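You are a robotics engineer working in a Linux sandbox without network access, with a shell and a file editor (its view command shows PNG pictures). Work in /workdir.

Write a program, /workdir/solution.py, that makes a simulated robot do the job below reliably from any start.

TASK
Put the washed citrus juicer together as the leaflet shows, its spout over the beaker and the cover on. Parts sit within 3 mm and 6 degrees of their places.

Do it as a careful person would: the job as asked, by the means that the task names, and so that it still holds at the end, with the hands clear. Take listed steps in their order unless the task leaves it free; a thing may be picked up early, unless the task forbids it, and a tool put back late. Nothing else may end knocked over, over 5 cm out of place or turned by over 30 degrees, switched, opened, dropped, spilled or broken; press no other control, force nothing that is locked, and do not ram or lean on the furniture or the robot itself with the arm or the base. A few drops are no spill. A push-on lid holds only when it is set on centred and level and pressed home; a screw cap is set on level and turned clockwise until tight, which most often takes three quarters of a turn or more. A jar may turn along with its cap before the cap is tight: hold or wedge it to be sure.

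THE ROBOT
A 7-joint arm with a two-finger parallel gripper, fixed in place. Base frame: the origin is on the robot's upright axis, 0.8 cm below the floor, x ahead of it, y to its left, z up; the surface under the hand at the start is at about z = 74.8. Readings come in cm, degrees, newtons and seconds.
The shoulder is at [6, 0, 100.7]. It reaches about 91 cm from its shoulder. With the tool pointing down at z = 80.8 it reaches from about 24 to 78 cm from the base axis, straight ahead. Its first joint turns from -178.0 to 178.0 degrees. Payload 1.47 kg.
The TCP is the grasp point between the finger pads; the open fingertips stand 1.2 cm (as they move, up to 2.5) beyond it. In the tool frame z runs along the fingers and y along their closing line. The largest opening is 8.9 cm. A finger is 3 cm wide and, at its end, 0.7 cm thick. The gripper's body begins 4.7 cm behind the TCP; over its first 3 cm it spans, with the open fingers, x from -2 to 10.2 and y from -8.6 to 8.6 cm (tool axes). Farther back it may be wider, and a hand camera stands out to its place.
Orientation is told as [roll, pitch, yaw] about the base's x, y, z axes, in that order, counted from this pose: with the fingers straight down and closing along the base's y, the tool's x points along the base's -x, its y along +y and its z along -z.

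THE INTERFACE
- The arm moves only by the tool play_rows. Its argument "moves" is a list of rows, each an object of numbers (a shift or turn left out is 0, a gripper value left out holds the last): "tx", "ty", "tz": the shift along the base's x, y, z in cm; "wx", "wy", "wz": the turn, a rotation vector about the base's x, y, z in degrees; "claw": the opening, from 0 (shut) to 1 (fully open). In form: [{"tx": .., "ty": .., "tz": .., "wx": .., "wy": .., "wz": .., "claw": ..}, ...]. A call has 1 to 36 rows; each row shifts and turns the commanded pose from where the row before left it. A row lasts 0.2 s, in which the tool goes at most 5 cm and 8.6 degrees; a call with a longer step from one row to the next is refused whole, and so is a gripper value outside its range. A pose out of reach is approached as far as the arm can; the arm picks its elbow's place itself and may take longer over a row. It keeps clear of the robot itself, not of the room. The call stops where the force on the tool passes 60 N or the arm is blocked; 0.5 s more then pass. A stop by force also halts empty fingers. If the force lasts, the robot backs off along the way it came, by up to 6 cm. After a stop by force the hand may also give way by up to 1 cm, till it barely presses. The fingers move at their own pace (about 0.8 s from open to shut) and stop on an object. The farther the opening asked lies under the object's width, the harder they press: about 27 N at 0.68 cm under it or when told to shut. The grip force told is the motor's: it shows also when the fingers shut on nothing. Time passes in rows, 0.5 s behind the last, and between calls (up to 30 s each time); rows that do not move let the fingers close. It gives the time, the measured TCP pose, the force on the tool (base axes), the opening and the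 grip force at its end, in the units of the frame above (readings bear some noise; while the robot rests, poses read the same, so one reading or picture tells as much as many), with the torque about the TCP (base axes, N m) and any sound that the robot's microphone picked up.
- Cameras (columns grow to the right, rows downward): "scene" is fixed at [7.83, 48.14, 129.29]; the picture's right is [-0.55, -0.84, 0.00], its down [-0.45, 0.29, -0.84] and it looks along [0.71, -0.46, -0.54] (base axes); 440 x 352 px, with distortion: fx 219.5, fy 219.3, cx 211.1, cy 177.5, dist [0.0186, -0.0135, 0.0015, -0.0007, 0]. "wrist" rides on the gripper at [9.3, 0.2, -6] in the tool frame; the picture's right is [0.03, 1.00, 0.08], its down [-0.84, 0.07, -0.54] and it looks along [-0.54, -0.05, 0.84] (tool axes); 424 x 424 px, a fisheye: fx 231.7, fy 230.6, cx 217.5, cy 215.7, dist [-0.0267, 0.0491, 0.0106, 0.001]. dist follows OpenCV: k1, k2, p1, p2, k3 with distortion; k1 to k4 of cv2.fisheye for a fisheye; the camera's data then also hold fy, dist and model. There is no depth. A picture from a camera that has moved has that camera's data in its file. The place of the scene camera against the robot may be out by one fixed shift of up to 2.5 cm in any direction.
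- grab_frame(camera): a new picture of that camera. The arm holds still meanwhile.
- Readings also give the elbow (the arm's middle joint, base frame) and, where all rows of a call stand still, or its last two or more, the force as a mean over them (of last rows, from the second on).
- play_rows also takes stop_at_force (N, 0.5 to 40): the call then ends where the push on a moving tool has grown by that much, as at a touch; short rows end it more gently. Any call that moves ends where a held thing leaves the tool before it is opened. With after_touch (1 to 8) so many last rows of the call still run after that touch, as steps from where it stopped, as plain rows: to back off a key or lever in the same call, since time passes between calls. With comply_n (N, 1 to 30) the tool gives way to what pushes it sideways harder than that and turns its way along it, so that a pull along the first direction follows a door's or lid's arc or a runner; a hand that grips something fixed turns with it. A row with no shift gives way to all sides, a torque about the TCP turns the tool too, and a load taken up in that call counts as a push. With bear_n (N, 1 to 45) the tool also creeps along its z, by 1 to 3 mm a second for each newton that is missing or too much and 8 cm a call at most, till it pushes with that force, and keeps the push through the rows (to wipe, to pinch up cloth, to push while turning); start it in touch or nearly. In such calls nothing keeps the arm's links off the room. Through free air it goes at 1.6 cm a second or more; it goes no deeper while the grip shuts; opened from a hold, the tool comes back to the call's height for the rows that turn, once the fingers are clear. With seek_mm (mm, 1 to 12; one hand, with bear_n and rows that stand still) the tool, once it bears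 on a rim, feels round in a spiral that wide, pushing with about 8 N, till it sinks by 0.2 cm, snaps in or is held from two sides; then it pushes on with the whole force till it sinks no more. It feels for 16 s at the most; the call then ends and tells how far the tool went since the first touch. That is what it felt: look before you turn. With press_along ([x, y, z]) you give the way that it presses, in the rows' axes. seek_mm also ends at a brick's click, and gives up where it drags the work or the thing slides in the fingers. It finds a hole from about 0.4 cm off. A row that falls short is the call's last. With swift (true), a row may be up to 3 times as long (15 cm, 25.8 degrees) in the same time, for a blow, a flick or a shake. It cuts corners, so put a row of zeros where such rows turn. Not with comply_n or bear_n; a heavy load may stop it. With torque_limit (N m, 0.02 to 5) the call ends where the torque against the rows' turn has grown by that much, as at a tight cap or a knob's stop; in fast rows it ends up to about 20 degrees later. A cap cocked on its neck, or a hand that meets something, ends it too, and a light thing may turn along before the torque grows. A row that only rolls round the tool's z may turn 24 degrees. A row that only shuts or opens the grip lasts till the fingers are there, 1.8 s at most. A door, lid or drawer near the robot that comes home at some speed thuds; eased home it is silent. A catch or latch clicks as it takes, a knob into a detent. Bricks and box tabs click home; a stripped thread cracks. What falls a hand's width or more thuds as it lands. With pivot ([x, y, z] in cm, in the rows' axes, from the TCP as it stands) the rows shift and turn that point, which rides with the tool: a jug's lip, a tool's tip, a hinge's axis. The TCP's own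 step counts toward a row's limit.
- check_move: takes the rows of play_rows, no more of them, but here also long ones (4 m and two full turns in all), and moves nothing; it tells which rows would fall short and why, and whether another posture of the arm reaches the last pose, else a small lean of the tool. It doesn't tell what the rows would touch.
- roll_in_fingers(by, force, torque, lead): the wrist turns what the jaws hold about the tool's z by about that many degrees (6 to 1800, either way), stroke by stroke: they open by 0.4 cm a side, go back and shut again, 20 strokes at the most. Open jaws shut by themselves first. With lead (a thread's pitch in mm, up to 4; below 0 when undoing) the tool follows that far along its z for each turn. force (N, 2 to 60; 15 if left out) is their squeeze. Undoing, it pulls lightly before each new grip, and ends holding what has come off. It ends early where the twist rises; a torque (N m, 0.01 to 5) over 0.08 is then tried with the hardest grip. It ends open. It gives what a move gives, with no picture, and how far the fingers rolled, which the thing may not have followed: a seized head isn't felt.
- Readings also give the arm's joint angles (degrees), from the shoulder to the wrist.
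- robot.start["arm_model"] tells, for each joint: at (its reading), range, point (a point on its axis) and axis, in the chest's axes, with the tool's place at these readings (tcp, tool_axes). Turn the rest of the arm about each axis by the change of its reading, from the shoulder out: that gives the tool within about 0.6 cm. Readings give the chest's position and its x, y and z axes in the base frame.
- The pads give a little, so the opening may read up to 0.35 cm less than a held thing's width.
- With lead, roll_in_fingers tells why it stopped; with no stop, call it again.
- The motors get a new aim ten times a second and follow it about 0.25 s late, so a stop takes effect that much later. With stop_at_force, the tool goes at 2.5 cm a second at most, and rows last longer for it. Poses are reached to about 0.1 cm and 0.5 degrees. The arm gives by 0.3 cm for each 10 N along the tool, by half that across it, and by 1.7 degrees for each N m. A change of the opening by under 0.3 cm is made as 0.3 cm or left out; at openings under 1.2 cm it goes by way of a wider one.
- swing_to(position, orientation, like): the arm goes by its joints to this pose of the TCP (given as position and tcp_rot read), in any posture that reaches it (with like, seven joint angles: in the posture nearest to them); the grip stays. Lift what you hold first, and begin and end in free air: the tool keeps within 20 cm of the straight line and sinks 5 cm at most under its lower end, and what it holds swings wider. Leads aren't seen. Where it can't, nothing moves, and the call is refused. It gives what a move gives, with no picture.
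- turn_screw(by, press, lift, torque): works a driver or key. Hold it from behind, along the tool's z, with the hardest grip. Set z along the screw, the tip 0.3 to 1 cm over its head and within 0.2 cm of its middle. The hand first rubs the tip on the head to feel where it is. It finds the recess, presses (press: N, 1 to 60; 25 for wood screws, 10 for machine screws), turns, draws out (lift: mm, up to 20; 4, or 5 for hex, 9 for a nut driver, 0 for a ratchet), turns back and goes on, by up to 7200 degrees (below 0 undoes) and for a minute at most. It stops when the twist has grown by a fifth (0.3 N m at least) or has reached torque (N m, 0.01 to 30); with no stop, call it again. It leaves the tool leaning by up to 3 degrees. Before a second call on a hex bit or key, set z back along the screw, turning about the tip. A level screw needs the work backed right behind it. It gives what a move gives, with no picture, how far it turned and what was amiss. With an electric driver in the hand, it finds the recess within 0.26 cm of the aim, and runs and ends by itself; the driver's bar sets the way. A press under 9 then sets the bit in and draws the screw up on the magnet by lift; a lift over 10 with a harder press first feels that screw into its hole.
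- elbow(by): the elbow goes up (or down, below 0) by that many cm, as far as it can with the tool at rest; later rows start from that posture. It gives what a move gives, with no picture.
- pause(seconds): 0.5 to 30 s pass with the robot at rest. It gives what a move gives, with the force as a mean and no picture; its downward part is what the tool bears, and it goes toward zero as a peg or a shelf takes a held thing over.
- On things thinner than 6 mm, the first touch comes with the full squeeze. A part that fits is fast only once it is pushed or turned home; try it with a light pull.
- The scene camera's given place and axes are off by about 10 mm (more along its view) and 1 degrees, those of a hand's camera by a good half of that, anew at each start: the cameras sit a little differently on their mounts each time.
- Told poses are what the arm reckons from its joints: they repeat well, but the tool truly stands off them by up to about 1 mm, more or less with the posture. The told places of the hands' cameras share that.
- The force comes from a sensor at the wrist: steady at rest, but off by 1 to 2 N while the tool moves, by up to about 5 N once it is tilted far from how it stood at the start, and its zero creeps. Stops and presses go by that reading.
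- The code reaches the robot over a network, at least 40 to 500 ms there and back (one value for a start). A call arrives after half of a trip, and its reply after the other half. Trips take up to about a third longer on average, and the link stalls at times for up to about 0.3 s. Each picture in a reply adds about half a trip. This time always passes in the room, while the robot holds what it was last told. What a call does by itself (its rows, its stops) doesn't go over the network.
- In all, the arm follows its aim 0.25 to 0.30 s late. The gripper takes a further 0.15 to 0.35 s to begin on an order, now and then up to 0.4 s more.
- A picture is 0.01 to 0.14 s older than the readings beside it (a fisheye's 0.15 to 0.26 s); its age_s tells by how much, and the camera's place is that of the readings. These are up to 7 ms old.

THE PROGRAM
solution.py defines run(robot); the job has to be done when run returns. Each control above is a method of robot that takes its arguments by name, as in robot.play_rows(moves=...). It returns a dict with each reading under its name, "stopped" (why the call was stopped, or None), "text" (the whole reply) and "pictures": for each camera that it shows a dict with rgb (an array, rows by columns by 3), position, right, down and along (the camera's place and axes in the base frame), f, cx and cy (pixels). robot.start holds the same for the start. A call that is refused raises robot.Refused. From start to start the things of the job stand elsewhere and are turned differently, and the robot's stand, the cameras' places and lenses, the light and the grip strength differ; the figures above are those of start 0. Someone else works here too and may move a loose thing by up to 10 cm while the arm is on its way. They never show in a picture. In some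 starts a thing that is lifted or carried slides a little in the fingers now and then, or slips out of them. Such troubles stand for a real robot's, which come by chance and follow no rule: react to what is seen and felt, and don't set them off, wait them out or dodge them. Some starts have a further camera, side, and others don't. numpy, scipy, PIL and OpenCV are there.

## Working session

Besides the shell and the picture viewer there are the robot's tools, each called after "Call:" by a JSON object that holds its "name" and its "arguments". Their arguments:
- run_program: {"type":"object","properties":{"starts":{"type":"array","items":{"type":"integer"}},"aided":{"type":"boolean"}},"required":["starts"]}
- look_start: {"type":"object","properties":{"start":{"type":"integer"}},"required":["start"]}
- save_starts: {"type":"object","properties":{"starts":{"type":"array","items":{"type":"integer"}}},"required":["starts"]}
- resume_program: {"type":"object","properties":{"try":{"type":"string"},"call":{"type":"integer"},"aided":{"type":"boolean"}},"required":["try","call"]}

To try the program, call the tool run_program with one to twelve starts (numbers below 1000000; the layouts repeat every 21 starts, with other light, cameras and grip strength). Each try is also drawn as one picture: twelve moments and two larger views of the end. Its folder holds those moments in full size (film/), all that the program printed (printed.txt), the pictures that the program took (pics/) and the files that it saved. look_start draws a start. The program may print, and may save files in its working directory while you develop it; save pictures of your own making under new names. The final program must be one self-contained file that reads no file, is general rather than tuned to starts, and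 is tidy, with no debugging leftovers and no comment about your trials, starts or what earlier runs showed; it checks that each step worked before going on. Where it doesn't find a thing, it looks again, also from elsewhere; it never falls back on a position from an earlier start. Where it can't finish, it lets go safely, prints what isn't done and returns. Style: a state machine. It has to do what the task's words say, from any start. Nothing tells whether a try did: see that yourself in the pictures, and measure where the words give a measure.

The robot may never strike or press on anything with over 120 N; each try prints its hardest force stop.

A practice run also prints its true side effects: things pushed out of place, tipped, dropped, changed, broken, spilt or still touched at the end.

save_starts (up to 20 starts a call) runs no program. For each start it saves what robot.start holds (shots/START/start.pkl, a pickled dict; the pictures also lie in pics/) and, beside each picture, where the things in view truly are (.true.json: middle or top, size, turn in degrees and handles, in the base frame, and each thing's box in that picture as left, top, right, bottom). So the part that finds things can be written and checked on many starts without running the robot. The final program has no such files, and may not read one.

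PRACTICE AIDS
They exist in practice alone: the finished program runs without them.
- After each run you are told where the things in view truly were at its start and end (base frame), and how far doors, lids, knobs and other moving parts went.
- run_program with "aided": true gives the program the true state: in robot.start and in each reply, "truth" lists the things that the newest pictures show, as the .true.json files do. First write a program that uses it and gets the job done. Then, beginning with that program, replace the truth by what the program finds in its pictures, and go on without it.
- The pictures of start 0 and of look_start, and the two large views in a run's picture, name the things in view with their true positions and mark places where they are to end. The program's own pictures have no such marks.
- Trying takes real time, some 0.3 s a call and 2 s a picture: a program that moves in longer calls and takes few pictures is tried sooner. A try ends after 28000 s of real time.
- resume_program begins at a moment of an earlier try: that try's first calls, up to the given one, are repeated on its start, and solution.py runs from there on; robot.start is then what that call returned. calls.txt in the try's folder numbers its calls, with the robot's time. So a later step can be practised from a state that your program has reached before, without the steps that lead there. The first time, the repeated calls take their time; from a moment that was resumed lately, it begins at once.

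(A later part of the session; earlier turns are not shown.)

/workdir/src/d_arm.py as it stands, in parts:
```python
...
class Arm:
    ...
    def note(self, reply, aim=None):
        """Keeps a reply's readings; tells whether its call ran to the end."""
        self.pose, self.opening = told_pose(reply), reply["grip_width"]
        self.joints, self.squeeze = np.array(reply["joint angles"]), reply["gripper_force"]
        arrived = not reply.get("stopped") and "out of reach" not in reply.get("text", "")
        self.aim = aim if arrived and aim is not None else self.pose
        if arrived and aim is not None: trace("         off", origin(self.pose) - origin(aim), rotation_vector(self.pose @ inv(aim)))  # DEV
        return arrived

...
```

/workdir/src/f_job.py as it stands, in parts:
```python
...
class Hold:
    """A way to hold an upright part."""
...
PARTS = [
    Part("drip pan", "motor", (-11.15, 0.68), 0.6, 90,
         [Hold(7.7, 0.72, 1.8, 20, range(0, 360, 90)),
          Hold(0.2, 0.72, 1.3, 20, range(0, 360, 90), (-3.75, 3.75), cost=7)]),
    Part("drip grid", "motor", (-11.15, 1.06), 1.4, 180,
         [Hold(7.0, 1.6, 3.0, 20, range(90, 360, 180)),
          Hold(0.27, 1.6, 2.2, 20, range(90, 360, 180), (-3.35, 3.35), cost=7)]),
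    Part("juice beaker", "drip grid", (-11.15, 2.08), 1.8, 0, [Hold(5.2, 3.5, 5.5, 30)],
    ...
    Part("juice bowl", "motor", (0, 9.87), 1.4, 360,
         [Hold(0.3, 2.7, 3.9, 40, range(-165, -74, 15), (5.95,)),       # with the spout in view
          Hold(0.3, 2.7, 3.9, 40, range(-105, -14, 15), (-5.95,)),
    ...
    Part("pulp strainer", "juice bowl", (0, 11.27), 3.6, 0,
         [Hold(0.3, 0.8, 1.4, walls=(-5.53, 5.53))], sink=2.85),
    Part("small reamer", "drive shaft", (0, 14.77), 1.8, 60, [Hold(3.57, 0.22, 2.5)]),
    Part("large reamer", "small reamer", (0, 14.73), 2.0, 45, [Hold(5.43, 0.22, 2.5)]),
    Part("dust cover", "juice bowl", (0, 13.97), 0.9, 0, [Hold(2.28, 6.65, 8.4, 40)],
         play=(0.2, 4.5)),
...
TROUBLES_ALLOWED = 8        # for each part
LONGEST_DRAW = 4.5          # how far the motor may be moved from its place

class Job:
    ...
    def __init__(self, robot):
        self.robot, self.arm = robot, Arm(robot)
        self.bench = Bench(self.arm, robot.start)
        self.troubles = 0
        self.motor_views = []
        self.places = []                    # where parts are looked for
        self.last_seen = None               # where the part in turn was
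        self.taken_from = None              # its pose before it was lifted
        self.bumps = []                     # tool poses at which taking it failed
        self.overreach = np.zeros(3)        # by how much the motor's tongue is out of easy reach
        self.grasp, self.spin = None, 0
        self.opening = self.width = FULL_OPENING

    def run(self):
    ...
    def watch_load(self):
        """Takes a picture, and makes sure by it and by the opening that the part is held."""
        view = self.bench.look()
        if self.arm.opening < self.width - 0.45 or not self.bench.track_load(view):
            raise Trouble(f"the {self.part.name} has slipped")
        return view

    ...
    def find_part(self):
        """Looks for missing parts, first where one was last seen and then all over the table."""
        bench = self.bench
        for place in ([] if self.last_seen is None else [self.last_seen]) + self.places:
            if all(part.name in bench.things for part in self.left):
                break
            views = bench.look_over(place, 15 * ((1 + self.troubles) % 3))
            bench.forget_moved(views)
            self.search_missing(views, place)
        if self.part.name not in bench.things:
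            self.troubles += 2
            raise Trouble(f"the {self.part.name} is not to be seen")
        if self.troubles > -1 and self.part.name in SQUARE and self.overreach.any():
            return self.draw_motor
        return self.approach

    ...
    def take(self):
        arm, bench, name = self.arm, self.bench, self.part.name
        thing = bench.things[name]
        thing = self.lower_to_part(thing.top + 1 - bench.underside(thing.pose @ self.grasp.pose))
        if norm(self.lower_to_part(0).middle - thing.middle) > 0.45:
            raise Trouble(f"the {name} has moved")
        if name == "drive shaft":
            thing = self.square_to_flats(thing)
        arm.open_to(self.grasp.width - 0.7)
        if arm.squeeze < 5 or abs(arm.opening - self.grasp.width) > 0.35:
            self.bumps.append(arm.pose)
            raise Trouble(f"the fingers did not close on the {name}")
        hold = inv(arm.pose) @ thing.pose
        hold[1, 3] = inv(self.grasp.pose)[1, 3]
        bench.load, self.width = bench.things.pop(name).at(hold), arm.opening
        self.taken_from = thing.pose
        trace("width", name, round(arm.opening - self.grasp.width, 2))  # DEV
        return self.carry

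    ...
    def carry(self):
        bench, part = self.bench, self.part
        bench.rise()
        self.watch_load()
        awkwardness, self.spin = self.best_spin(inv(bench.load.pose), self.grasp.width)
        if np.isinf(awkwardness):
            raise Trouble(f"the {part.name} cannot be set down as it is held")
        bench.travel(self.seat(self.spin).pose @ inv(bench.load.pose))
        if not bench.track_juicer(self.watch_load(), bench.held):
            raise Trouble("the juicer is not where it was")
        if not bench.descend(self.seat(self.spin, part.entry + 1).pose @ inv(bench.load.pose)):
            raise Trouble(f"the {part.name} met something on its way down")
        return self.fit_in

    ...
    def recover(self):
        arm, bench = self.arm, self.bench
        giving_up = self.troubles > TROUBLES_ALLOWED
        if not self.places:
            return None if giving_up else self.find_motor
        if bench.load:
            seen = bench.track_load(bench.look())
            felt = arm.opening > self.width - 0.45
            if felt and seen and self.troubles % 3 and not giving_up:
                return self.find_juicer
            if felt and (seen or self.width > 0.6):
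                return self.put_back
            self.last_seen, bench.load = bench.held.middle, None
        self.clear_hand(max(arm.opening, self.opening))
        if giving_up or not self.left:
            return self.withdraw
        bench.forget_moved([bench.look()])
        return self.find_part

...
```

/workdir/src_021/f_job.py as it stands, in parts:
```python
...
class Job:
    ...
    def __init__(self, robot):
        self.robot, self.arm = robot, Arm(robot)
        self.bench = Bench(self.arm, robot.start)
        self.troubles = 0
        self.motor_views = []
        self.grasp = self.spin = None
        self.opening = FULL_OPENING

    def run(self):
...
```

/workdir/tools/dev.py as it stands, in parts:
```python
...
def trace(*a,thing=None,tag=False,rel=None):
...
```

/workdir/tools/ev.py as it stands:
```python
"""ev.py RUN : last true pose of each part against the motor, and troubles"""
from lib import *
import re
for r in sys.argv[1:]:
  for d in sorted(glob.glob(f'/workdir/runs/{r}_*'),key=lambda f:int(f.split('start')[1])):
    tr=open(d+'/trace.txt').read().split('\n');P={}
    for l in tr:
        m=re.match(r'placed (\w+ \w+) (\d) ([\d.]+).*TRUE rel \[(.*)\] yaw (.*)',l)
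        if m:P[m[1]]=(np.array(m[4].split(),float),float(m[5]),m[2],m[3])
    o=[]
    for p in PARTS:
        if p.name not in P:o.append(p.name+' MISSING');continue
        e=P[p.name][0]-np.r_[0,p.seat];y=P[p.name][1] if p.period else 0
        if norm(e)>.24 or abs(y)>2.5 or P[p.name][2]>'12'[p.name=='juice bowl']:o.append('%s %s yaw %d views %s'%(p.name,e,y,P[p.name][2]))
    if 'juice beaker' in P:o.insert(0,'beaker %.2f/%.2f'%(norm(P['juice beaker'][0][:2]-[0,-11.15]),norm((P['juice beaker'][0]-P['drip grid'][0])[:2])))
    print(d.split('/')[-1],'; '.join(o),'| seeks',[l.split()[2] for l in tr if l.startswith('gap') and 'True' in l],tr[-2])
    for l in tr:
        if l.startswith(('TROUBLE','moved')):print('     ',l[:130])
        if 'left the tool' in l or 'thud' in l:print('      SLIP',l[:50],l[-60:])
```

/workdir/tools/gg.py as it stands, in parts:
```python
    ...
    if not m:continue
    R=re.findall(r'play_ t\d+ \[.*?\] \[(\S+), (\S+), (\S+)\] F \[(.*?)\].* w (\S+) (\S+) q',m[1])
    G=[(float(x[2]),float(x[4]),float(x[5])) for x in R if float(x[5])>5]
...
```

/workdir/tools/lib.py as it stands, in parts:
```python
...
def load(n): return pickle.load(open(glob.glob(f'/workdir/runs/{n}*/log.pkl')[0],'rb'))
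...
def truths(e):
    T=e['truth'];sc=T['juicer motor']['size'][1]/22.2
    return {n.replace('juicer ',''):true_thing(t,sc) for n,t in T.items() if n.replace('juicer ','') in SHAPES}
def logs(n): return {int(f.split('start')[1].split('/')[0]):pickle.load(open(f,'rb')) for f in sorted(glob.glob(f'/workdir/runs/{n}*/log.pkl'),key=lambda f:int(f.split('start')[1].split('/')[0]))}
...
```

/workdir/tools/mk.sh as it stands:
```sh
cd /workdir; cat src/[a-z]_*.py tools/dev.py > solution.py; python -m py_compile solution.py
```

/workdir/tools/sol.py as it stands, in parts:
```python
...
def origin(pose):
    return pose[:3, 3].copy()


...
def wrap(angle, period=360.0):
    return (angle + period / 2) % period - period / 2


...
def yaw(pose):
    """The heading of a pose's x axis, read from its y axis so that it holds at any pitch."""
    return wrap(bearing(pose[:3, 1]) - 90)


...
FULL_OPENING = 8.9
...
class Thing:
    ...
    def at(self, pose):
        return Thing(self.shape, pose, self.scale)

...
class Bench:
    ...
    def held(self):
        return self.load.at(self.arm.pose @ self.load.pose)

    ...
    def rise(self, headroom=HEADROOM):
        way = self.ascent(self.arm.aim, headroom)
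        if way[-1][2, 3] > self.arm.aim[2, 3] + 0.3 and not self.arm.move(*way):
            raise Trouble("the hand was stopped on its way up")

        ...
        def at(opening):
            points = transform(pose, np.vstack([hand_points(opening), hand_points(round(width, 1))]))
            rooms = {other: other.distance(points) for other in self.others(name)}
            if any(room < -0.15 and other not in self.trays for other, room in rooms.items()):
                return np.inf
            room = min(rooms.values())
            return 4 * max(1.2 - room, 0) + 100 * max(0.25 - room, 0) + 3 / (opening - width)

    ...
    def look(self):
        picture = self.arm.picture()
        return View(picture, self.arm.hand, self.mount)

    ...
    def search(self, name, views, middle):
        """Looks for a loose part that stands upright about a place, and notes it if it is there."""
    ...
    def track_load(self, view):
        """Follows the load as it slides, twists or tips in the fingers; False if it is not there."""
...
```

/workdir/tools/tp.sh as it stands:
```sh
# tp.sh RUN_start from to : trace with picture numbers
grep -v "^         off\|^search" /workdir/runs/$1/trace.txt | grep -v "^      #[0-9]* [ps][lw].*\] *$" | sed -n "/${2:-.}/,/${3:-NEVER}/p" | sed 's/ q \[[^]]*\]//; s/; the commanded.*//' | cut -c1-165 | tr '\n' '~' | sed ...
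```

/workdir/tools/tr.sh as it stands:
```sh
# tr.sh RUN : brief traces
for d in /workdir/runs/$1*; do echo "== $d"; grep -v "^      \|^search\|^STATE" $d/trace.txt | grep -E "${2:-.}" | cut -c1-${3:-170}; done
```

Call:
{"name": "run_program", "arguments": {"starts": [29,16], "aided": true}}

```text
start 29: the program ran to its end; ended at 728 s after 498 calls; force stops 0; side effects: none; picture: runs/032_start29/film.png
truly, at the start (base frame, cm): juicer motor middle [56.4, 46.4, 80.3], turned 126.0 degrees; drip pan middle [37.3, 52.8, 75.7], turned 22.0 degrees; drip grid middle [30.8, 60.4, 76.2], turned 31.0 degrees; juice beaker middle [46.4, 55.5, 77.9], turned -67.0 degrees; drive shaft middle [61.0, 16.7, 78.4], turned -56.0 degrees; juice bowl middle [40.3, 68.9, 77.4], turned -94.0 degrees; pulp strainer middle [75.6, 9.5, 75.8], turned 135.0 degrees; small reamer middle [66.5, 20.7, 76.6], turned 7.0 degrees; large reamer middle [69.2, 26.3, 77.4], turned -51.0 degrees; dust cover middle [82.0, 22.9, 79.0], turned -131.0 degrees
truly, at the end (base frame, cm): juicer motor middle [53.3, 43.7, 80.3], turned 126.0 degrees; drip pan middle [59.1, 48.0, 76.1], turned 36.0 degrees; drip grid middle [59.1, 48.1, 77.0], turned 126.0 degrees; juice beaker middle [59.1, 48.0, 79.8], turned -91.0 degrees; drive shaft middle [49.6, 41.0, 88.4], turned -52.0 degrees; juice bowl middle [51.3, 42.3, 87.4], turned 127.0 degrees; pulp strainer middle [49.6, 41.1, 87.3], turned 111.0 degrees; small reamer middle [58.7, 31.9, 76.2], turned -14.0 degrees; large reamer middle [69.2, 26.3, 77.4], turned -51.0 degrees; dust cover middle [82.0, 22.9, 79.0], turned -131.0 degrees
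carry: the hand was stopped on its way across
find_part: the small reamer is not to be seen
approach: things are not as they seemed
find_part: the small reamer is not to be seen
find_part: the small reamer is not to be seen
Not done: small reamer, large reamer, dust cover

start 16: the program ran to its end; ended at 505 s after 317 calls; force stops 0; side effects: none; picture: runs/032_start16/film.png
truly, at the start (base frame, cm): juicer motor middle [67.0, 6.2, 79.4], turned 19.0 degrees; drip pan middle [50.8, 39.1, 74.7], turned 13.0 degrees; drip grid middle [54.4, 27.4, 75.2], turned -143.0 degrees; juice beaker middle [63.9, 26.6, 76.9], turned 89.0 degrees; drive shaft middle [50.8, -15.9, 77.4], turned 125.0 degrees; juice bowl middle [64.4, 42.1, 76.4], turned 83.0 degrees; pulp strainer middle [54.6, -29.1, 74.8], turned 24.0 degrees; small reamer middle [55.1, -17.6, 75.6], turned 60.0 degrees; large reamer middle [66.7, -15.0, 76.4], turned -16.0 degrees; dust cover middle [69.5, -29.1, 78.1], turned 104.0 degrees
truly, at the end (base frame, cm): juicer motor middle [67.0, 6.2, 79.4], turned 19.0 degrees; drip pan middle [69.4, -0.7, 75.1], turned -71.0 degrees; drip grid middle [69.4, -0.6, 76.0], turned -161.0 degrees; juice beaker middle [69.4, -0.6, 78.8], turned -47.0 degrees; juice bowl middle [66.2, 8.7, 86.6], turned 18.0 degrees; pulp strainer middle [65.6, 10.6, 86.4], turned 41.0 degrees; large reamer middle [65.6, 10.6, 91.8], turned 155.0 degrees; dust cover middle [65.6, 10.6, 92.6], turned 93.0 degrees
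The juicer is put together.
```

```bash
cd /workdir && export OMP_NUM_THREADS=1; python tools/ev.py 032; sed -n '/STATE draw_motor/,/STATE find_jui/p' runs/032_start29/trace.txt | grep -v "^         off\|pic [0-9]*$" | sed 's/; the commanded.*//; s/ q \[[^]]*\]//' | cut -c1-160 | sed -n 6,11p;  sh tools/tp.sh 032_start29 "STATE take small" "STATE approach" | cut -c1-165; grep -n "thud\|left the" runs/032_start29/trace.txt | cut -c1-330; sh tools/tr.sh 032 "drive shaft.*TRUE|^plan drip"
```

```text
032_start16 beaker 0.11/0.00; dust cover [0.1  0.02 0.08] yaw 0 views 2 | seeks [] calls 317 pics 86 cpu 65.856285278
032_start29 beaker 0.07/0.09; small reamer MISSING; large reamer MISSING; dust cover MISSING | seeks ['pan', 'grid'] calls 498 pics 145 cpu 70.282184961
      SLIP       #276 swing t449 [55.38, 36.42, 98.51] [-0.3, he held thing left the tool; the commanded pose is now the  
      TROUBLE carry the hand was stopped on its way across
      SLIP       #279 play_ t452 [56.21, 35.34, 98.4] [-0.1,   w 5.71 0.1 q [35, 29, 0, 75, 0, 76, -20]  {'heard': 'thud'}
      TROUBLE find_part the small reamer is not to be seen
      moved small reamer 0.12 | err [-0.29 -0.21  0.09] tool [-0.24  0.27] yaw 17.0 tilt 0/0
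      TROUBLE approach things are not as they seemed
      TROUBLE find_part the small reamer is not to be seen
      TROUBLE find_part the small reamer is not to be seen
      #33 play_ t55 [52.69, 43.72, 87.57] [0.1, 0.2, -144.1] F [0.0, -0.2, 0.4] T [-0.03, -0.01, 0.0] w 0.8 23.7  
      #34 play_ t60 [49.44, 40.86, 87.77] [0.0, 0.6, -144.1] F [3.8, 3.1, -2.5] T [0.07, -0.03, 0.01] w 0.8 23.8  
tipped | err [3.11 2.67 0.09] tool [ 4.09 -0.34] yaw -0.2 tilt 0/0
      #37 play_ t66 [49.45, 40.87, 87.77] [0.1, 0.2, -144.1] F [0.2, -0.2, 0.2] T [0.01, -0.02, 0.01] w 0.8 23.7  
tipped | err [3.11 2.67 0.09] tool [ 4.09 -0.34] yaw -0.2 tilt 0/0
      #40 play_ t69 [49.45, 40.87, 87.77] [0.1, 0.2, -144.1] F [0.2, -0.3, -0.1] T [0.04, 0.03, 0.0] w 2.36 0.0  
STATE take small reamer
[70] track small reamer 0.79 [0.1  0.17 0.  ] | err [-0.03 -0.    0.06] tool [-0.02 -0.03] yaw -0.7 tilt 0/0
[71] track small reamer 0.76 [0.06 0.03 0.  ] | err [0.02 0.03 0.06] tool [0.03 0.  ] yaw -0.1 tilt 0/0
width small reamer -0.08
STATE carry small reamer
[72] load [0.17 0.5  0.32] [ 0.13 -0.03 -0.77] | err [-0.03 -0.01  0.21] tool [-0.02 -0.03] yaw -0.6 tilt 0/4
      #276 swing t449 [55.38, 36.42, 98.51] [-0.3, -0.1, -123.9] F [-2.8, 3.3, -0.2] T [-0.29, -0.26, 0.0] w 3.08 11.1 the held thing left the tool
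TROUBLE carry the hand was stopped on its way across
STATE recover small reamer
[73] load [0.31 0.76 0.76] [-0.14  0.   -0.35] | err [-0.03 -0.01  0.01] tool [-0.02 -0.02] yaw 1.4 tilt 0/2
      #279 play_ t452 [56.21, 35.34, 98.4] [-0.1, -0.3, -124.8] F [0.1, -0.4, -0.4] T [0.05, 0.01, 0.0] w 5.71 0.1  {'heard': 'thud'}
[74] STATE find_part small reamer
[75] [76] [77] [78] [79] [80] [81] [82] [83] [84] [85] [86] [87] [88] [89] [90] [91] [92] TROUBLE find_part the small reamer is not to be seen
STATE recover small reamer
[93] STATE find_part small reamer
[94] [95] [96] [97] [98] [99] [100] [101] [102] [103] [104] [105] STATE approach small reamer
576:      #276 swing t449 [55.38, 36.42, 98.51] [-0.3, -0.1, -123.9] F [-2.8, 3.3, -0.2] T [-0.29, -0.26, 0.0] w 3.08 11.1 q [36, 29, 0, 75, 0, 76, -20] the held thing left the tool; the commanded pose is now the  
582:      #279 play_ t452 [56.21, 35.34, 98.4] [-0.1, -0.3, -124.8] F [0.1, -0.4, -0.4] T [0.05, 0.01, 0.0] w 5.71 0.1 q [35, 29, 0, 75, 0, 76, -20]  {'heard': 'thud'}
== /workdir/runs/032_start16
plan drip pan 13.4 tilt 0 width 0.2 2.2
plan drip grid 7.1 tilt 0 width 7.5 8.9
gap drive shaft 0.03 [0. 0. 0.] False | err [-0.   -0.05 -0.03] tool [0.05 0.02] yaw -0.2 tilt 0/1 | TRUE rel [0.1  0.02 9.93] yaw 0.0
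placed drive shaft 1 0.78 [0.01 0.03] 0.0 0 | err [-0.01 -0.05 -0.06] tool [0.05 0.02] yaw -2.2 tilt 0/0 | TRUE rel [0.1  0.02 9.93] yaw 2.0
== /workdir/runs/032_start29
plan drip pan 15.8 tilt 10 width 0.2 1.6
plan drip grid 9.5 tilt 10 width 7.3 8.9
gap drive shaft 0.16 [0. 0. 0.] False | err [0.09 0.02 0.19] tool [0.08 0.03] yaw 0.1 tilt 0/0 | TRUE rel [-0.01  0.05  9.87] yaw 0.0
placed drive shaft 1 0.69 [ 0.01 -0.03] 0.0 0 | err [ 0.01 -0.04  0.03] tool [-0.01  0.04] yaw -1.8 tilt 0/0 | TRUE rel [-0.01  0.05  9.87] yaw 2.0
```

```bash
cd /workdir && export OMP_NUM_THREADS=1; grep -h "^width" runs/0{24,28,30,32}*/trace.txt | awk '{k=$2" "$3; if(!(k in mn)||$4<mn[k])mn[k]=$4; if(!(k in mx)||$4>mx[k])mx[k]=$4} END{for(k in mn)print k,mn[k],mx[k]}'; python - <<'E'
import re,glob,collections
D=collections.defaultdict(list)
for f in glob.glob('/workdir/runs/0[23][0-9]*/trace.txt'):
    if int(f.split('/')[3][:3])<24:continue
    n=None
    for l in open(f):
        if l.startswith('STATE'):n=l.split(None,2)[2].strip() if l.split()[1] in('carry','fit_in') else None
        m=re.search(r' w (\S+) (\S+) q',l)
        if n and m and float(m[1])>0:D[n].append(float(m[2]))
for n,a in D.items():a=sorted(a);print(n,a[:3],a[len(a)//2])
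def rep(a,b):
    global s
    assert s.count(a)==1,(s.count(a),a)
    s=s.replace(a,b)
p='src/f_job.py';s=open(p).read()
rep("self.troubles > -1 and","self.troubles > 1 and")
rep("Hold(7.7, 0.72, 1.8,","Hold(7.7, 0.45, 1.8,")
rep("Hold(0.2, 0.72, 1.3,","Hold(0.2, 0.52, 1.3,")
rep("Hold(7.0, 1.6, 3.0,","Hold(7.0, 1.25, 3.0,")
rep("Hold(0.27, 1.6, 2.2,","Hold(0.27, 1.25, 2.2,")
rep("Hold(0.3, 0.8, 1.4, walls=(-5.53, 5.53))], sink=2.85","Hold(0.3, 0.6, 1.4, walls=(-5.53, 5.53))], sink=3.0")
rep("Hold(3.57, 0.22, 2.5)","Hold(3.57, 0.06, 2.5)")
rep("Hold(5.43, 0.22, 2.5)","Hold(5.43, 0.06, 2.5)")
rep("Hold(2.28, 6.65, 8.4, 40)","Hold(2.28, 6.42, 8.4, 40)")
rep("        self.opening = self.width = FULL_OPENING\n","        self.opening = FULL_OPENING\n")
rep('''        """Takes a picture, and makes sure by it and by the opening that the part is held."""
        view = self.bench.look()
        if self.arm.opening < self.width - 0.45 or not self.bench.track_load(view):
''','''        """Takes a picture, and makes sure by it and by the squeeze that the part is held."""
        view = self.bench.look()
        if not (self.arm.squeezing and self.bench.track_load(view)):
''')
rep("        if arm.squeeze < 5 or abs(","        if not arm.squeezing or abs(")
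rep('''        bench.load, self.width = bench.things.pop(name).at(hold), arm.opening
        self.taken_from = thing.pose
''','''        bench.load, self.taken_from = bench.things.pop(name).at(hold), thing.pose
''')
rep('''        bench.rise()
        self.watch_load()
''','''        bench.rise()
        self.watch_load()
        if (bench.load.pose @ self.grasp.pose)[2, 3] > LONGEST_SLIDE:
            self.troubles += 1
            return self.put_back
''')
rep('''LONGEST_DRAW =''','''LONGEST_SLIDE = 0.7         # a part that slides farther in the fingers is grasped anew
LONGEST_DRAW =''')
rep('''            seen = bench.track_load(bench.look())
            felt = arm.opening > self.width - 0.45
            if felt and seen and self.troubles % 3 and not giving_up:
                return self.find_juicer
            if felt and (seen or self.width > 0.6):
''','''            seen = bench.track_load(bench.look())
            if arm.squeezing and seen and self.troubles % 3 and not giving_up:
                return self.find_juicer
            if arm.squeezing and (seen or arm.opening > 0.1):
''')
open(p,'w').write(s)
p='src/d_arm.py';s=open(p).read()
rep('''self.joints, self.squeeze = np.array(reply["joint angles"]), reply["gripper_force"]''','''self.joints, self.squeezing = np.array(reply["joint angles"]), reply["gripper_force"] > 2''')
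open(p,'w').write(s)
E
sh tools/mk.sh; python tools/sh.py 330 3 032_29 72:small:.8 73:small:.8 74::.8
```

```text
juice bowl 0.12 0.28
large reamer -0.16 0.06
pulp strainer 0.15 0.27
drive shaft -0.04 0.04
juice beaker -0.15 0.04
drip grid -0.05 0.02
dust cover 0.11 0.18
small reamer -0.12 0.02
drip pan 0.02 0.1
drip pan [16.4, 16.7, 16.8] 22.1
drip grid [17.8, 17.9, 18.0] 22.9
juice beaker [14.7, 15.9, 16.3] 21.4
drive shaft [11.8, 11.9, 12.2] 17.8
juice bowl [21.5, 21.7, 21.8] 26.3
pulp strainer [21.3, 21.5, 21.6] 26.3
small reamer [11.1, 15.8, 15.9] 21.4
large reamer [15.0, 15.1, 15.2] 21.9
dust cover [17.7, 17.8, 18.0] 26.7
```

View /workdir/v/a.png

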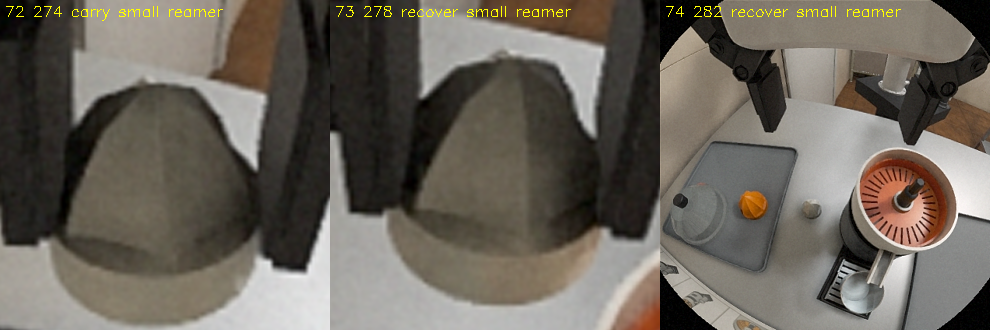

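```bash
cd /workdir && sed -i 's/Hold(0.3, 2.7/Hold(0.48, 2.7/; s/Hold(0.3, 0.6/Hold(0.48, 0.6/; s/Hold(2.28, 6.42/Hold(2.4, 6.42/; s/Hold(0.2, 0.52/Hold(0.25, 0.52/; s/(5.95,)),       # with/(5.95,)),      # with/' src/f_job.py && sh tools/mk.sh && python - <<'E'
p='tools/ev.py';s=open(p).read()
s=s.replace("P[p.name][2]>'12'[p.name=='juice bowl']","P[p.name][2]>'12'[p.name in('juice bowl','dust cover')]")
s=s.replace("l.startswith(('TROUBLE','moved'))","l.startswith(('TROUBLE','moved','twist','STATE put_back','STATE draw'))").replace("l[:130]","l[:90]").replace(",tr[-2])",",tr[-2][:9])")
open(p,'w').write(s)
E
```

```text
(no output)
```

Call:
{"name": "run_program", "arguments": {"starts": [29,105,106,108,109,110,112,113,115,116], "aided": true}}

```text
start 29: the program ran to its end; ended at 691 s after 415 calls; force stops 0; side effects: none; picture: runs/033_start29/film.png
truly, at the start (base frame, cm): juicer motor middle [56.4, 46.4, 80.3], turned 126.0 degrees; drip pan middle [37.3, 52.8, 75.7], turned 22.0 degrees; drip grid middle [30.8, 60.4, 76.2], turned 31.0 degrees; juice beaker middle [46.4, 55.5, 77.9], turned -67.0 degrees; drive shaft middle [61.0, 16.7, 78.4], turned -56.0 degrees; juice bowl middle [40.3, 68.9, 77.4], turned -94.0 degrees; pulp strainer middle [75.6, 9.5, 75.8], turned 135.0 degrees; small reamer middle [66.5, 20.7, 76.6], turned 7.0 degrees; large reamer middle [69.2, 26.3, 77.4], turned -51.0 degrees; dust cover middle [82.0, 22.9, 79.0], turned -131.0 degrees
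truly, at the end (base frame, cm): juicer motor middle [53.3, 43.5, 80.3], turned 125.0 degrees; drip pan middle [59.2, 47.6, 76.1], turned -145.0 degrees; drip grid middle [59.2, 47.6, 77.0], turned 125.0 degrees; juice beaker middle [59.2, 47.6, 79.8], turned -123.0 degrees; juice bowl middle [51.2, 42.2, 87.4], turned 126.0 degrees; pulp strainer middle [49.5, 41.1, 87.3], turned 117.0 degrees; large reamer middle [49.6, 40.9, 92.5], turned -146.0 degrees; dust cover middle [49.5, 40.9, 93.4], turned -96.0 degrees
carry: the drip pan cannot be set down as it is held
carry: the drip pan cannot be set down as it is held
The juicer is put together.

start 105: the program ran to its end; ended at 551 s after 325 calls; force stops 0; side effects: none; picture: runs/033_start105/film.png
truly, at the start (base frame, cm): juicer motor middle [47.5, 5.2, 80.4], turned -77.0 degrees; drip pan middle [52.6, 46.3, 76.0], turned -17.0 degrees; drip grid middle [50.5, 33.9, 76.5], turned -163.0 degrees; juice beaker middle [70.9, -13.4, 78.1], turned -11.0 degrees; drive shaft middle [55.8, -14.0, 78.6], turned 106.0 degrees; juice bowl middle [71.1, -26.3, 77.6], turned 171.0 degrees; pulp strainer middle [57.8, -26.8, 76.1], turned 172.0 degrees; small reamer middle [60.0, -15.5, 76.9], turned 142.0 degrees; large reamer middle [60.0, 27.5, 77.6], turned 30.0 degrees; dust cover middle [65.8, 40.3, 79.2], turned -61.0 degrees
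truly, at the end (base frame, cm): juicer motor middle [47.5, 5.2, 80.4], turned -77.0 degrees; drip pan middle [40.9, 3.7, 76.4], turned -77.0 degrees; drip grid middle [40.9, 3.8, 77.3], turned -77.0 degrees; juice beaker middle [40.8, 3.8, 79.9], turned 121.0 degrees; juice bowl middle [49.9, 5.9, 87.1], turned -78.0 degrees; pulp strainer middle [51.8, 6.2, 87.0], turned -145.0 degrees; large reamer middle [51.8, 6.2, 92.0], turned -31.0 degrees; dust cover middle [51.8, 6.3, 92.8], turned -78.0 degrees
The juicer is put together.

start 106: the program ran to its end; ended at 734 s after 458 calls; force stops 0; side effects: none; picture: runs/033_start106/film.png
truly, at the start (base frame, cm): juicer motor middle [56.6, -2.1, 78.8], turned -76.0 degrees; drip pan middle [48.1, 19.0, 74.5], turned -46.0 degrees; drip grid middle [45.3, 31.0, 74.9], turned -174.0 degrees; juice beaker middle [56.8, 16.0, 76.5], turned -93.0 degrees; drive shaft middle [46.1, -28.9, 77.0], turned 133.0 degrees; juice bowl middle [63.5, 27.8, 76.1], turned -156.0 degrees; pulp strainer middle [51.0, -41.8, 74.5], turned -97.0 degrees; small reamer middle [54.4, -29.4, 75.3], turned -124.0 degrees; large reamer middle [64.5, -29.1, 76.1], turned 130.0 degrees; dust cover middle [66.1, -43.8, 77.6], turned -91.0 degrees; parts tray middle [58.6, -38.2, 73.9], turned -87.0 degrees
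truly, at the end (base frame, cm): juicer motor middle [56.4, -2.4, 78.8], turned -75.0 degrees; drip pan middle [49.7, -4.2, 74.8], turned -165.0 degrees; drip grid middle [49.7, -4.3, 75.7], turned 105.0 degrees; juice beaker middle [49.8, -4.2, 78.3], turned 36.0 degrees; juice bowl middle [58.6, -1.7, 85.6], turned -76.0 degrees; pulp strainer middle [60.4, -1.3, 85.5], turned 8.0 degrees; large reamer middle [60.5, -1.1, 90.5], turned -30.0 degrees; dust cover middle [60.6, -1.3, 91.3], turned -106.0 degrees; parts tray middle [56.5, 24.0, 73.9], turned -85.0 degrees
The juicer is put together.

start 108: the program ran to its end; ended at 1044 s after 499 calls; force stops 0; side effects: none; picture: runs/033_start108/film.png
truly, at the start (base frame, cm): juicer motor middle [43.7, -1.6, 80.9], turned -59.0 degrees; drip pan middle [50.7, 21.1, 76.3], turned 131.0 degrees; drip grid middle [52.5, 32.0, 76.8], turned -91.0 degrees; juice beaker middle [67.4, -26.4, 78.5], turned -90.0 degrees; drive shaft middle [54.4, -23.7, 78.9], turned -34.0 degrees; juice bowl middle [66.7, 29.3, 77.9], turned -167.0 degrees; pulp strainer middle [56.5, -37.9, 76.3], turned -135.0 degrees; small reamer middle [59.8, -26.0, 77.2], turned 46.0 degrees; large reamer middle [62.2, 17.2, 77.9], turned 11.0 degrees; dust cover middle [70.8, -37.5, 79.6], turned 95.0 degrees; parts tray middle [60.9, 26.9, 75.7], turned -96.0 degrees
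truly, at the end (base frame, cm): juicer motor middle [45.2, -1.2, 80.9], turned -62.0 degrees; drip pan middle [38.9, -4.6, 76.6], turned -62.0 degrees; drip grid middle [39.0, -4.6, 77.5], turned 118.0 degrees; juice beaker middle [38.9, -4.6, 80.3], turned -32.0 degrees; juice bowl middle [47.4, 0.1, 87.9], turned -62.0 degrees; pulp strainer middle [49.2, 1.0, 87.9], turned -141.0 degrees; large reamer middle [49.3, 1.0, 93.1], turned -65.0 degrees; dust cover middle [49.2, 1.0, 93.9], turned 120.0 degrees
fit_in: the drip pan does not go home
fit_in: the drip pan does not go home
fit_in: the drip pan does not go home
The juicer is put together.

start 109: the program ran to its end; ended at 799 s after 449 calls; force stops 0; side effects: none; picture: runs/033_start109/film.png
truly, at the start (base frame, cm): juicer motor middle [55.0, 5.8, 79.2], turned -143.0 degrees; drip pan middle [51.8, 29.5, 74.9], turned 39.0 degrees; drip grid middle [50.7, 39.8, 75.4], turned -51.0 degrees; juice beaker middle [62.1, 24.0, 77.0], turned 16.0 degrees; drive shaft middle [51.1, -20.2, 77.5], turned -136.0 degrees; juice bowl middle [69.0, -32.8, 76.5], turned -102.0 degrees; pulp strainer middle [54.3, -38.5, 75.0], turned -31.0 degrees; small reamer middle [59.2, -21.4, 75.8], turned 150.0 degrees; large reamer middle [69.5, -22.5, 76.5], turned -15.0 degrees; dust cover middle [65.0, 38.8, 78.1], turned 112.0 degrees; parts tray middle [60.8, 34.1, 74.4], turned -89.0 degrees
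truly, at the end (base frame, cm): juicer motor middle [54.8, 5.5, 79.2], turned -141.0 degrees; drip pan middle [50.5, 10.7, 75.3], turned 129.0 degrees; drip grid middle [50.4, 10.8, 76.1], turned 39.0 degrees; juice beaker middle [50.5, 10.8, 78.7], turned -65.0 degrees; juice bowl middle [56.3, 3.7, 85.9], turned -141.0 degrees; pulp strainer middle [57.5, 2.3, 85.8], turned -23.0 degrees; large reamer middle [57.5, 2.2, 90.8], turned 85.0 degrees; dust cover middle [57.4, 2.2, 91.6], turned -179.0 degrees
fit_in: the drip pan does not go home
fit_in: the drip pan does not go home
approach: things are not as they seemed
The juicer is put together.

start 110: the program ran to its end; ended at 543 s after 328 calls; force stops 0; side effects: none; picture: runs/033_start110/film.png
truly, at the start (base frame, cm): juicer motor middle [52.7, 5.7, 79.0], turned 174.0 degrees; drip pan middle [54.6, 43.2, 74.7], turned -21.0 degrees; drip grid middle [54.7, 30.6, 75.1], turned 166.0 degrees; juice beaker middle [62.8, 29.0, 76.7], turned 128.0 degrees; drive shaft middle [51.8, -13.6, 77.2], turned -85.0 degrees; juice bowl middle [72.4, -26.8, 76.3], turned 32.0 degrees; pulp strainer middle [55.4, -30.4, 74.7], turned -176.0 degrees; small reamer middle [58.8, -16.7, 75.5], turned -27.0 degrees; large reamer middle [69.6, -15.2, 76.3], turned 168.0 degrees; dust cover middle [67.9, 41.9, 77.8], turned 159.0 degrees; parts tray middle [62.7, 38.2, 74.1], turned -95.0 degrees
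truly, at the end (base frame, cm): juicer motor middle [52.7, 5.7, 79.0], turned 174.0 degrees; drip pan middle [53.4, 12.5, 75.0], turned -96.0 degrees; drip grid middle [53.4, 12.5, 75.9], turned 174.0 degrees; juice beaker middle [53.4, 12.5, 78.5], turned 122.0 degrees; juice bowl middle [52.5, 3.4, 85.7], turned 173.0 degrees; pulp strainer middle [52.3, 1.6, 85.6], turned -152.0 degrees; large reamer middle [52.3, 1.5, 90.6], turned -141.0 degrees; dust cover middle [52.4, 1.5, 91.4], turned 124.0 degrees
The juicer is put together.

start 112: the program ran to its end; ended at 540 s after 321 calls; force stops 0; side effects: none; picture: runs/033_start112/film.png
truly, at the start (base frame, cm): juicer motor middle [49.0, -15.9, 80.2], turned 29.0 degrees; drip pan middle [54.1, 17.5, 75.9], turned 175.0 degrees; drip grid middle [52.9, 7.0, 76.4], turned 67.0 degrees; juice beaker middle [59.7, -44.6, 78.0], turned -142.0 degrees; drive shaft middle [46.0, -42.5, 78.4], turned -160.0 degrees; juice bowl middle [66.5, 17.2, 77.5], turned -11.0 degrees; pulp strainer middle [49.0, -56.5, 76.0], turned -37.0 degrees; small reamer middle [52.4, -43.4, 76.8], turned 57.0 degrees; large reamer middle [61.8, 5.2, 77.5], turned 52.0 degrees; dust cover middle [64.2, -56.3, 79.0], turned 108.0 degrees
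truly, at the end (base frame, cm): juicer motor middle [49.0, -15.9, 80.2], turned 29.0 degrees; drip pan middle [52.3, -21.9, 76.3], turned 119.0 degrees; drip grid middle [52.4, -21.9, 77.1], turned 29.0 degrees; juice beaker middle [52.4, -22.0, 79.7], turned -144.0 degrees; juice bowl middle [47.6, -14.0, 86.9], turned 19.0 degrees; pulp strainer middle [47.1, -12.2, 86.8], turned -50.0 degrees; large reamer middle [46.9, -12.2, 91.7], turned -62.0 degrees; dust cover middle [47.1, -12.2, 92.5], turned 141.0 degrees
The juicer is put together.

start 113: the program ran to its end; ended at 785 s after 417 calls; force stops 0; side effects: none; picture: runs/033_start113/film.png
truly, at the start (base frame, cm): juicer motor middle [56.4, 46.4, 80.3], turned 126.0 degrees; drip pan middle [37.3, 52.8, 75.7], turned 22.0 degrees; drip grid middle [30.8, 60.4, 76.2], turned 31.0 degrees; juice beaker middle [46.4, 55.5, 77.9], turned -67.0 degrees; drive shaft middle [61.0, 16.7, 78.4], turned -56.0 degrees; juice bowl middle [40.3, 68.9, 77.4], turned -94.0 degrees; pulp strainer middle [75.6, 9.5, 75.8], turned 135.0 degrees; small reamer middle [66.5, 20.7, 76.6], turned 7.0 degrees; large reamer middle [69.2, 26.3, 77.4], turned -51.0 degrees; dust cover middle [82.0, 22.9, 79.0], turned -131.0 degrees
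truly, at the end (base frame, cm): juicer motor middle [53.1, 43.5, 80.3], turned 126.0 degrees; drip pan middle [59.0, 47.8, 76.1], turned 36.0 degrees; drip grid middle [58.9, 47.7, 77.0], turned 126.0 degrees; juice beaker middle [58.9, 47.7, 79.8], turned -124.0 degrees; juice bowl middle [50.8, 42.4, 87.4], turned 138.0 degrees; pulp strainer middle [49.4, 40.9, 87.3], turned 108.0 degrees; large reamer middle [49.4, 40.9, 92.5], turned -54.0 degrees; dust cover middle [49.5, 40.9, 93.4], turned -90.0 degrees
calibrate_camera: the motor is not where it seemed to be
calibrate_camera: the motor is not where it seemed to be
take: the large reamer is not where it was
carry: the juicer is not where it was
The juicer is put together.

start 115: the program ran to its end; ended at 625 s after 326 calls; force stops 0; side effects: none; picture: runs/033_start115/film.png
truly, at the start (base frame, cm): juicer motor middle [66.0, 2.9, 80.1], turned 11.0 degrees; drip pan middle [57.6, 37.5, 75.7], turned -14.0 degrees; drip grid middle [57.6, 24.2, 76.2], turned 83.0 degrees; juice beaker middle [66.5, 24.5, 77.8], turned 35.0 degrees; drive shaft middle [52.1, -18.8, 78.3], turned 66.0 degrees; juice bowl middle [72.4, 36.8, 77.3], turned -144.0 degrees; pulp strainer middle [57.7, -31.3, 75.8], turned 59.0 degrees; small reamer middle [61.3, -21.9, 76.6], turned 67.0 degrees; large reamer middle [71.5, -18.1, 77.3], turned -160.0 degrees; dust cover middle [73.0, -30.1, 78.9], turned -83.0 degrees; parts tray middle [65.5, 32.3, 75.2], turned -87.0 degrees
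truly, at the end (base frame, cm): juicer motor middle [66.0, 2.9, 80.1], turned 12.0 degrees; drip pan middle [67.4, -3.8, 76.0], turned 12.0 degrees; drip grid middle [67.5, -3.8, 76.9], turned 11.0 degrees; juice beaker middle [67.5, -3.8, 79.6], turned -43.0 degrees; juice bowl middle [65.5, 5.4, 86.9], turned 12.0 degrees; pulp strainer middle [65.1, 7.2, 86.8], turned 39.0 degrees; large reamer middle [65.1, 7.2, 91.8], turned 148.0 degrees; dust cover middle [65.1, 7.2, 92.6], turned -45.0 degrees
The juicer is put together.

start 116: the program ran to its end; ended at 690 s after 342 calls; force stops 0; side effects: none; picture: runs/033_start116/film.png
truly, at the start (base frame, cm): juicer motor middle [55.0, -4.1, 78.7], turned -53.0 degrees; drip pan middle [51.1, 30.8, 74.4], turned -177.0 degrees; drip grid middle [52.6, 15.2, 74.8], turned 26.0 degrees; juice beaker middle [71.2, -27.3, 76.4], turned -132.0 degrees; drive shaft middle [57.0, -24.5, 76.9], turned -38.0 degrees; juice bowl middle [66.6, 27.2, 76.0], turned -160.0 degrees; pulp strainer middle [58.2, -40.1, 74.4], turned -171.0 degrees; small reamer middle [60.8, -26.3, 75.2], turned -113.0 degrees; large reamer middle [61.6, 16.9, 76.0], turned -7.0 degrees; dust cover middle [73.9, -41.5, 77.5], turned -76.0 degrees
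truly, at the end (base frame, cm): juicer motor middle [55.0, -4.1, 78.7], turned -53.0 degrees; drip pan middle [49.5, -8.3, 74.7], turned 127.0 degrees; drip grid middle [49.7, -8.3, 75.5], turned -53.0 degrees; juice beaker middle [49.6, -8.3, 78.2], turned -36.0 degrees; juice bowl middle [57.0, -2.5, 85.4], turned -53.0 degrees; pulp strainer middle [58.4, -1.4, 85.3], turned -134.0 degrees; large reamer middle [58.5, -1.5, 90.3], turned 37.0 degrees; dust cover middle [58.5, -1.4, 91.1], turned -70.0 degrees
take: the drip grid is not where it was
The juicer is put together.
```

```bash
cd /workdir && export OMP_NUM_THREADS=1; python tools/ev.py 033 | sed "s/'pan', 'pan', 'pan', 'pan'/4pan/g"; for s in 112 113; do sh tools/tp.sh 033_start$s "STATE approach juice bowl" "STATE find_part pulp" | sed 's/ tool \[[^]]*\]//' | grep -v "^STATE\|^juicer\|^   " | cut -c1-130; done; sh tools/tr.sh 033_start113 "^motor|^calib" 150
```

```text
033_start29 beaker 0.04/0.00; drive shaft [-0.01 -0.01  0.02] yaw -6 views 1 | seeks ['pan', 'bowl', 'bowl'] calls 415
      TROUBLE carry the drip pan cannot be set down as it is held
      TROUBLE carry the drip pan cannot be set down as it is held
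      STATE put_back drip pan
      STATE draw_motor drip pan
      twist 3.7
033_start105 beaker 0.14/0.09; small reamer [-0.03  0.02  0.03] yaw 3 views 1 | seeks ['pan', 'grid'] calls 325
033_start106 beaker 0.13/0.22; drip pan [0.03 0.01 0.12] yaw 0 views 2 | seeks ['pan', 'grid', 'shaft'] calls 458
033_start108 beaker 0.13/0.14; large reamer [-0.02  0.11 -0.02] yaw -3 views 1 | seeks [4pan, 4pan, 4pan, 'pan', 'grid'] calls 499
      TROUBLE fit_in the drip pan does not go home
      TROUBLE fit_in the drip pan does not go home
      TROUBLE fit_in the drip pan does not go home
      STATE put_back drip pan
033_start109 beaker 0.01/0.09 | seeks [4pan, 4pan, 'pan', 'pan'] calls 449
      TROUBLE fit_in the drip pan does not go home
      TROUBLE fit_in the drip pan does not go home
      moved dust cover 0.06 | err [ 0.74  2.96 -0.03] tool [ 2.43 -1.84] yaw 0.0 tilt 0/0
      TROUBLE approach things are not as they seemed
033_start110 beaker 0.02/0.00; drip pan [ 0.01 -0.02  0.02] yaw -1 views 2; small reamer [-0.05  0.04  0.  ] yaw 3 views 1 | seeks ['pan', 'grid'] calls 328
033_start112 beaker 0.20/0.10 | seeks ['grid'] calls 321
033_start113 beaker 0.06/0.10; drive shaft [ 0.07 -0.01  0.02] yaw 3 views 1 | seeks ['pan', 'grid', 'cover'] calls 417
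      TROUBLE calibrate_camera the motor is not where it seemed to be
      TROUBLE calibrate_camera the motor is not where it seemed to be
      STATE draw_motor drip pan
      TROUBLE take the large reamer is not where it was
      TROUBLE carry the juicer is not where it was
033_start115 beaker 0.09/0.00 | seeks ['pan', 'grid'] calls 326
033_start116 beaker 0.10/0.10 | seeks ['grid'] calls 342
      TROUBLE take the drip grid is not where it was
[44] track juice bowl 0.76 [0.   0.03 0.  ] | err [-0.08  0.02  0.03] yaw 0.2 tilt 0/0
plan juice bowl 3.1 tilt 0 width 0.5 2.5
[45] track juice bowl 0.8 [-0.    0.01  0.  ] | err [-0.09  0.03  0.03] yaw 0.3 tilt 0/0
[46] track juice bowl 0.87 [-0.03 -0.04  0.  ] | err [-0.12 -0.01  0.03] yaw 0.4 tilt 0/0
[47] track juice bowl 0.78 [ 0.   -0.02  0.  ] | err [-0.12 -0.03  0.03] yaw 0.4 tilt 0/0
width juice bowl 0.08
[48] load [0.57 0.65 0.65] [-0.04 -0.07 -0.1 ] | err [-0.04  0.03 -0.06] yaw -0.5 tilt 0/0
[49] load [0.75 0.75 0.74] [0.02 0.02 0.  ] | err [ 0.04 -0.02 -0.02] yaw -0.8 tilt 0/0
[50] load [0.74 0.74 0.74] [-0.02  0.01  0.  ] | err [-0.04  0.04 -0.02] yaw -0.3 tilt 0/0
[51] load [0.74 0.73 0.75] [0.02 0.01 0.  ] | err [ 0.01  0.02 -0.07] yaw -0.3 tilt 0/0
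gap juice bowl -0.06 [0. 0. 0.] False | err [ 0.01  0.02 -0.07] yaw -0.3 tilt 0/0 | TRUE rel [ 0.01 -0.08  9.89] yaw 0.0
[52] juicer 0.65 [ 0.01 -0.01  0.  ] | err [-0.01 -0.04  0.06] yaw -0.2 tilt 0/0
[53] placed juice bowl 2 0.58 [ 0.06 -0.12] 0.2 64 | err [ 0.06 -0.05 -0.01] yaw 0.0 tilt 0/0 | TRUE rel [ 0.01 -0.08  9.89] yaw 0
[61] track juice bowl 0.72 [-0.01  0.08  0.  ] | err [-0.06  0.05  0.07] yaw 0.4 tilt 0/0
plan juice bowl 5.8 tilt 20 width 0.5 2.5
[62] track juice bowl 0.68 [0.02 0.01 0.  ] | err [-0.04  0.06  0.07] yaw 0.4 tilt 0/0
[63] track juice bowl 0.9 [-0.01 -0.01  0.  ] | err [-0.05  0.06  0.07] yaw 0.3 tilt 0/0
[64] track juice bowl 0.89 [-0.02 -0.01  0.  ] | err [-0.07  0.04  0.07] yaw 0.3 tilt 0/0
width juice bowl 0.09
[65] load [0.83 0.85 0.85] [-0.02 -0.04  0.  ] | err [-0.04  0.09  0.07] yaw 0.3 tilt 0/1
[66] load [0.73 0.74 0.76] [-0.04 -0.07  0.  ] | err [0.05 0.   0.15] yaw -0.1 tilt 0/1
[67] load [0.7  0.7  0.72] [0.07 0.02 0.  ] | err [0.1  0.03 0.14] yaw -0.2 tilt 0/1
[68] load [0.71 0.71 0.72] [-0.01  0.01  0.  ] | err [ 0.05 -0.06  0.19] yaw -0.1 tilt 0/1
gap juice bowl 0.07 [0. 0. 0.] False | err [ 0.05 -0.06  0.19] yaw -0.1 tilt 0/1 | TRUE rel [ 0.12 -0.12  9.77] yaw 0.0
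[69] juicer 0.65 [ 0.04 -0.01  0.  ] | err [0.06 0.01 0.1 ] yaw 0.1 tilt 0/0
[70] placed juice bowl 2 0.6 [ 0.09 -0.08] -0.7 57 | err [0.05 0.03 0.03] yaw 0.4 tilt 0/0 | TRUE rel [ 0.07 -0.06  9.87] yaw -1.0
== /workdir/runs/033_start113
motor 0.85 | err [ 0.47 -0.98  3.62] tool [-0.47 -0.98] yaw -0.9 tilt 0/0
calibrate [-0.09 -0.31  0.17  0.08 -0.78  0.32] [0.27, 0.31, 0.54] | err [ 0.26 -0.65  2.39] tool [ 0.68 -0.18] yaw 3.2 tilt 0/0
motor 0.84 | err [ 0.58 -1.01  3.43] tool [1.72 1.01] yaw -0.8 tilt 0/0
calibrate [-0.07 -0.32  0.19 -0.35  0.46 -0.22] [0.11, 0.3, 0.27] | err [ 1.3  -0.2   1.53] tool [ 0.36 -1.26] yaw 4.1 tilt 0/0
motor 0.86 | err [ 0.47 -0.99  3.64] tool [1.07 1.07] yaw -0.9 tilt 0/0
calibrate [-0.07 -0.29  0.18  0.08 -0.02  0.3 ] [0.94, 0.89, 0.88] | err [-0.07  0.02  0.28] tool [-0.03  0.06] yaw -0.2 tilt 0/0
calibrate [-0.07 -0.29  0.19  0.1   0.11  0.31] 6 1.0460400377861594 | err [-0.06  0.01  0.1 ] tool [ 0.01 -0.03] yaw -0.1 tilt 0/0
```

```bash
cd /workdir && export OMP_NUM_THREADS=1; cat > tools/mv.py <<'E'
"""seated parts that move later on"""
from lib import *
for r in sys.argv[1:]:
  for s,L in logs(r).items():
    last={}
    for i,e in enumerate(L):
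        if 'seated' not in e:continue
        T=truths(e);M=T['motor']
        for n in e['seated']:
            P=inv(M.pose)@T[n].pose;per={p.name:p.period for p in PARTS}[n];c=np.r_[origin(P),yaw(P) if per else 0,e['truth'][n]['tilt']]
            if n in last:
                d=c-last[n];d[3]=wrap(d[3])
                if norm(d[:3])>.26 or abs(d[3])>2.5 or abs(d[4])>1:print(r,s,i,e['tag'],'|',n,d);last[n]=c
            else:last[n]=c
E
python tools/mv.py 024 028 030 033; sh tools/tp.sh 033_start112 "STATE fit_in pulp" "STATE find_part small" | cut -c1-150;
```

```text
024 6 60 219 fit_in juice bowl | drive shaft [0.   0.14 0.   0.   2.  ]
024 6 61 223 fit_in juice bowl | drive shaft [ 0.   -0.14  0.    1.   -2.  ]
030 19 77 284 fit_in small reamer | drive shaft [-0.14 -0.01  0.   -4.    1.  ]
033 29 75 278 fit_in juice bowl | drive shaft [-0.08  0.06  0.    6.    0.  ]
033 105 69 258 fit_in small reamer | drive shaft [-0.1   0.02  0.    2.    2.  ]
033 105 70 263 inspect small reamer | drive shaft [ 0.1  -0.02  0.    0.   -2.  ]
033 112 85 317 inspect dust cover | juice bowl [  0.02   0.03   0.   -10.     0.  ]
033 113 114 408 fit_in dust cover | juice bowl [-0.04  0.02  0.   13.    0.  ]
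033 116 68 251 inspect pulp strainer | drive shaft [-0.06 -0.08  0.    3.    0.  ]
STATE fit_in pulp strainer
[59] load [0.93 0.93 0.93] [-0.01 -0.02  0.  ] | err [0.01 0.06 0.02] tool [-0.01 -0.05] yaw 0.0 tilt 0/0
juicer 0.76 [ 0.02 -0.    0.  ] | err [0.05 0.   0.06] tool [ 0.04 -0.01] yaw -0.8 tilt 0/0
[60] load [0.69 0.61 0.65] [-0.1  -0.02  0.  ] | err [-0.06  0.05  0.03] tool [-0.07 -0.03] yaw 0.0 tilt 0/0
gap pulp strainer 0.01 [0. 0. 0.] False | err [-0.06  0.05  0.03] tool [-0.07 -0.03] yaw 0.0 tilt 0/0 | TRUE rel [-0.   -0.14 14.23] yaw -68.0
STATE square_up pulp strainer
STATE let_go pulp strainer
STATE inspect pulp strainer
[61] juicer 0.69 [0.04 0.09 0.  ] | err [0.08 0.1  0.06] tool [ 0.05 -0.11] yaw -0.8 tilt 0/0
placed pulp strainer 1 0.65 [-0.03  0.01] 0.0 0 | err [ 0.02  0.05 -0.03] tool [ 0.   -0.05] yaw 0.0 tilt 0/0 | TRUE rel [ 0.04 -0.06 11.3 ] yaw -68.0
STATE find_part small reamer
```

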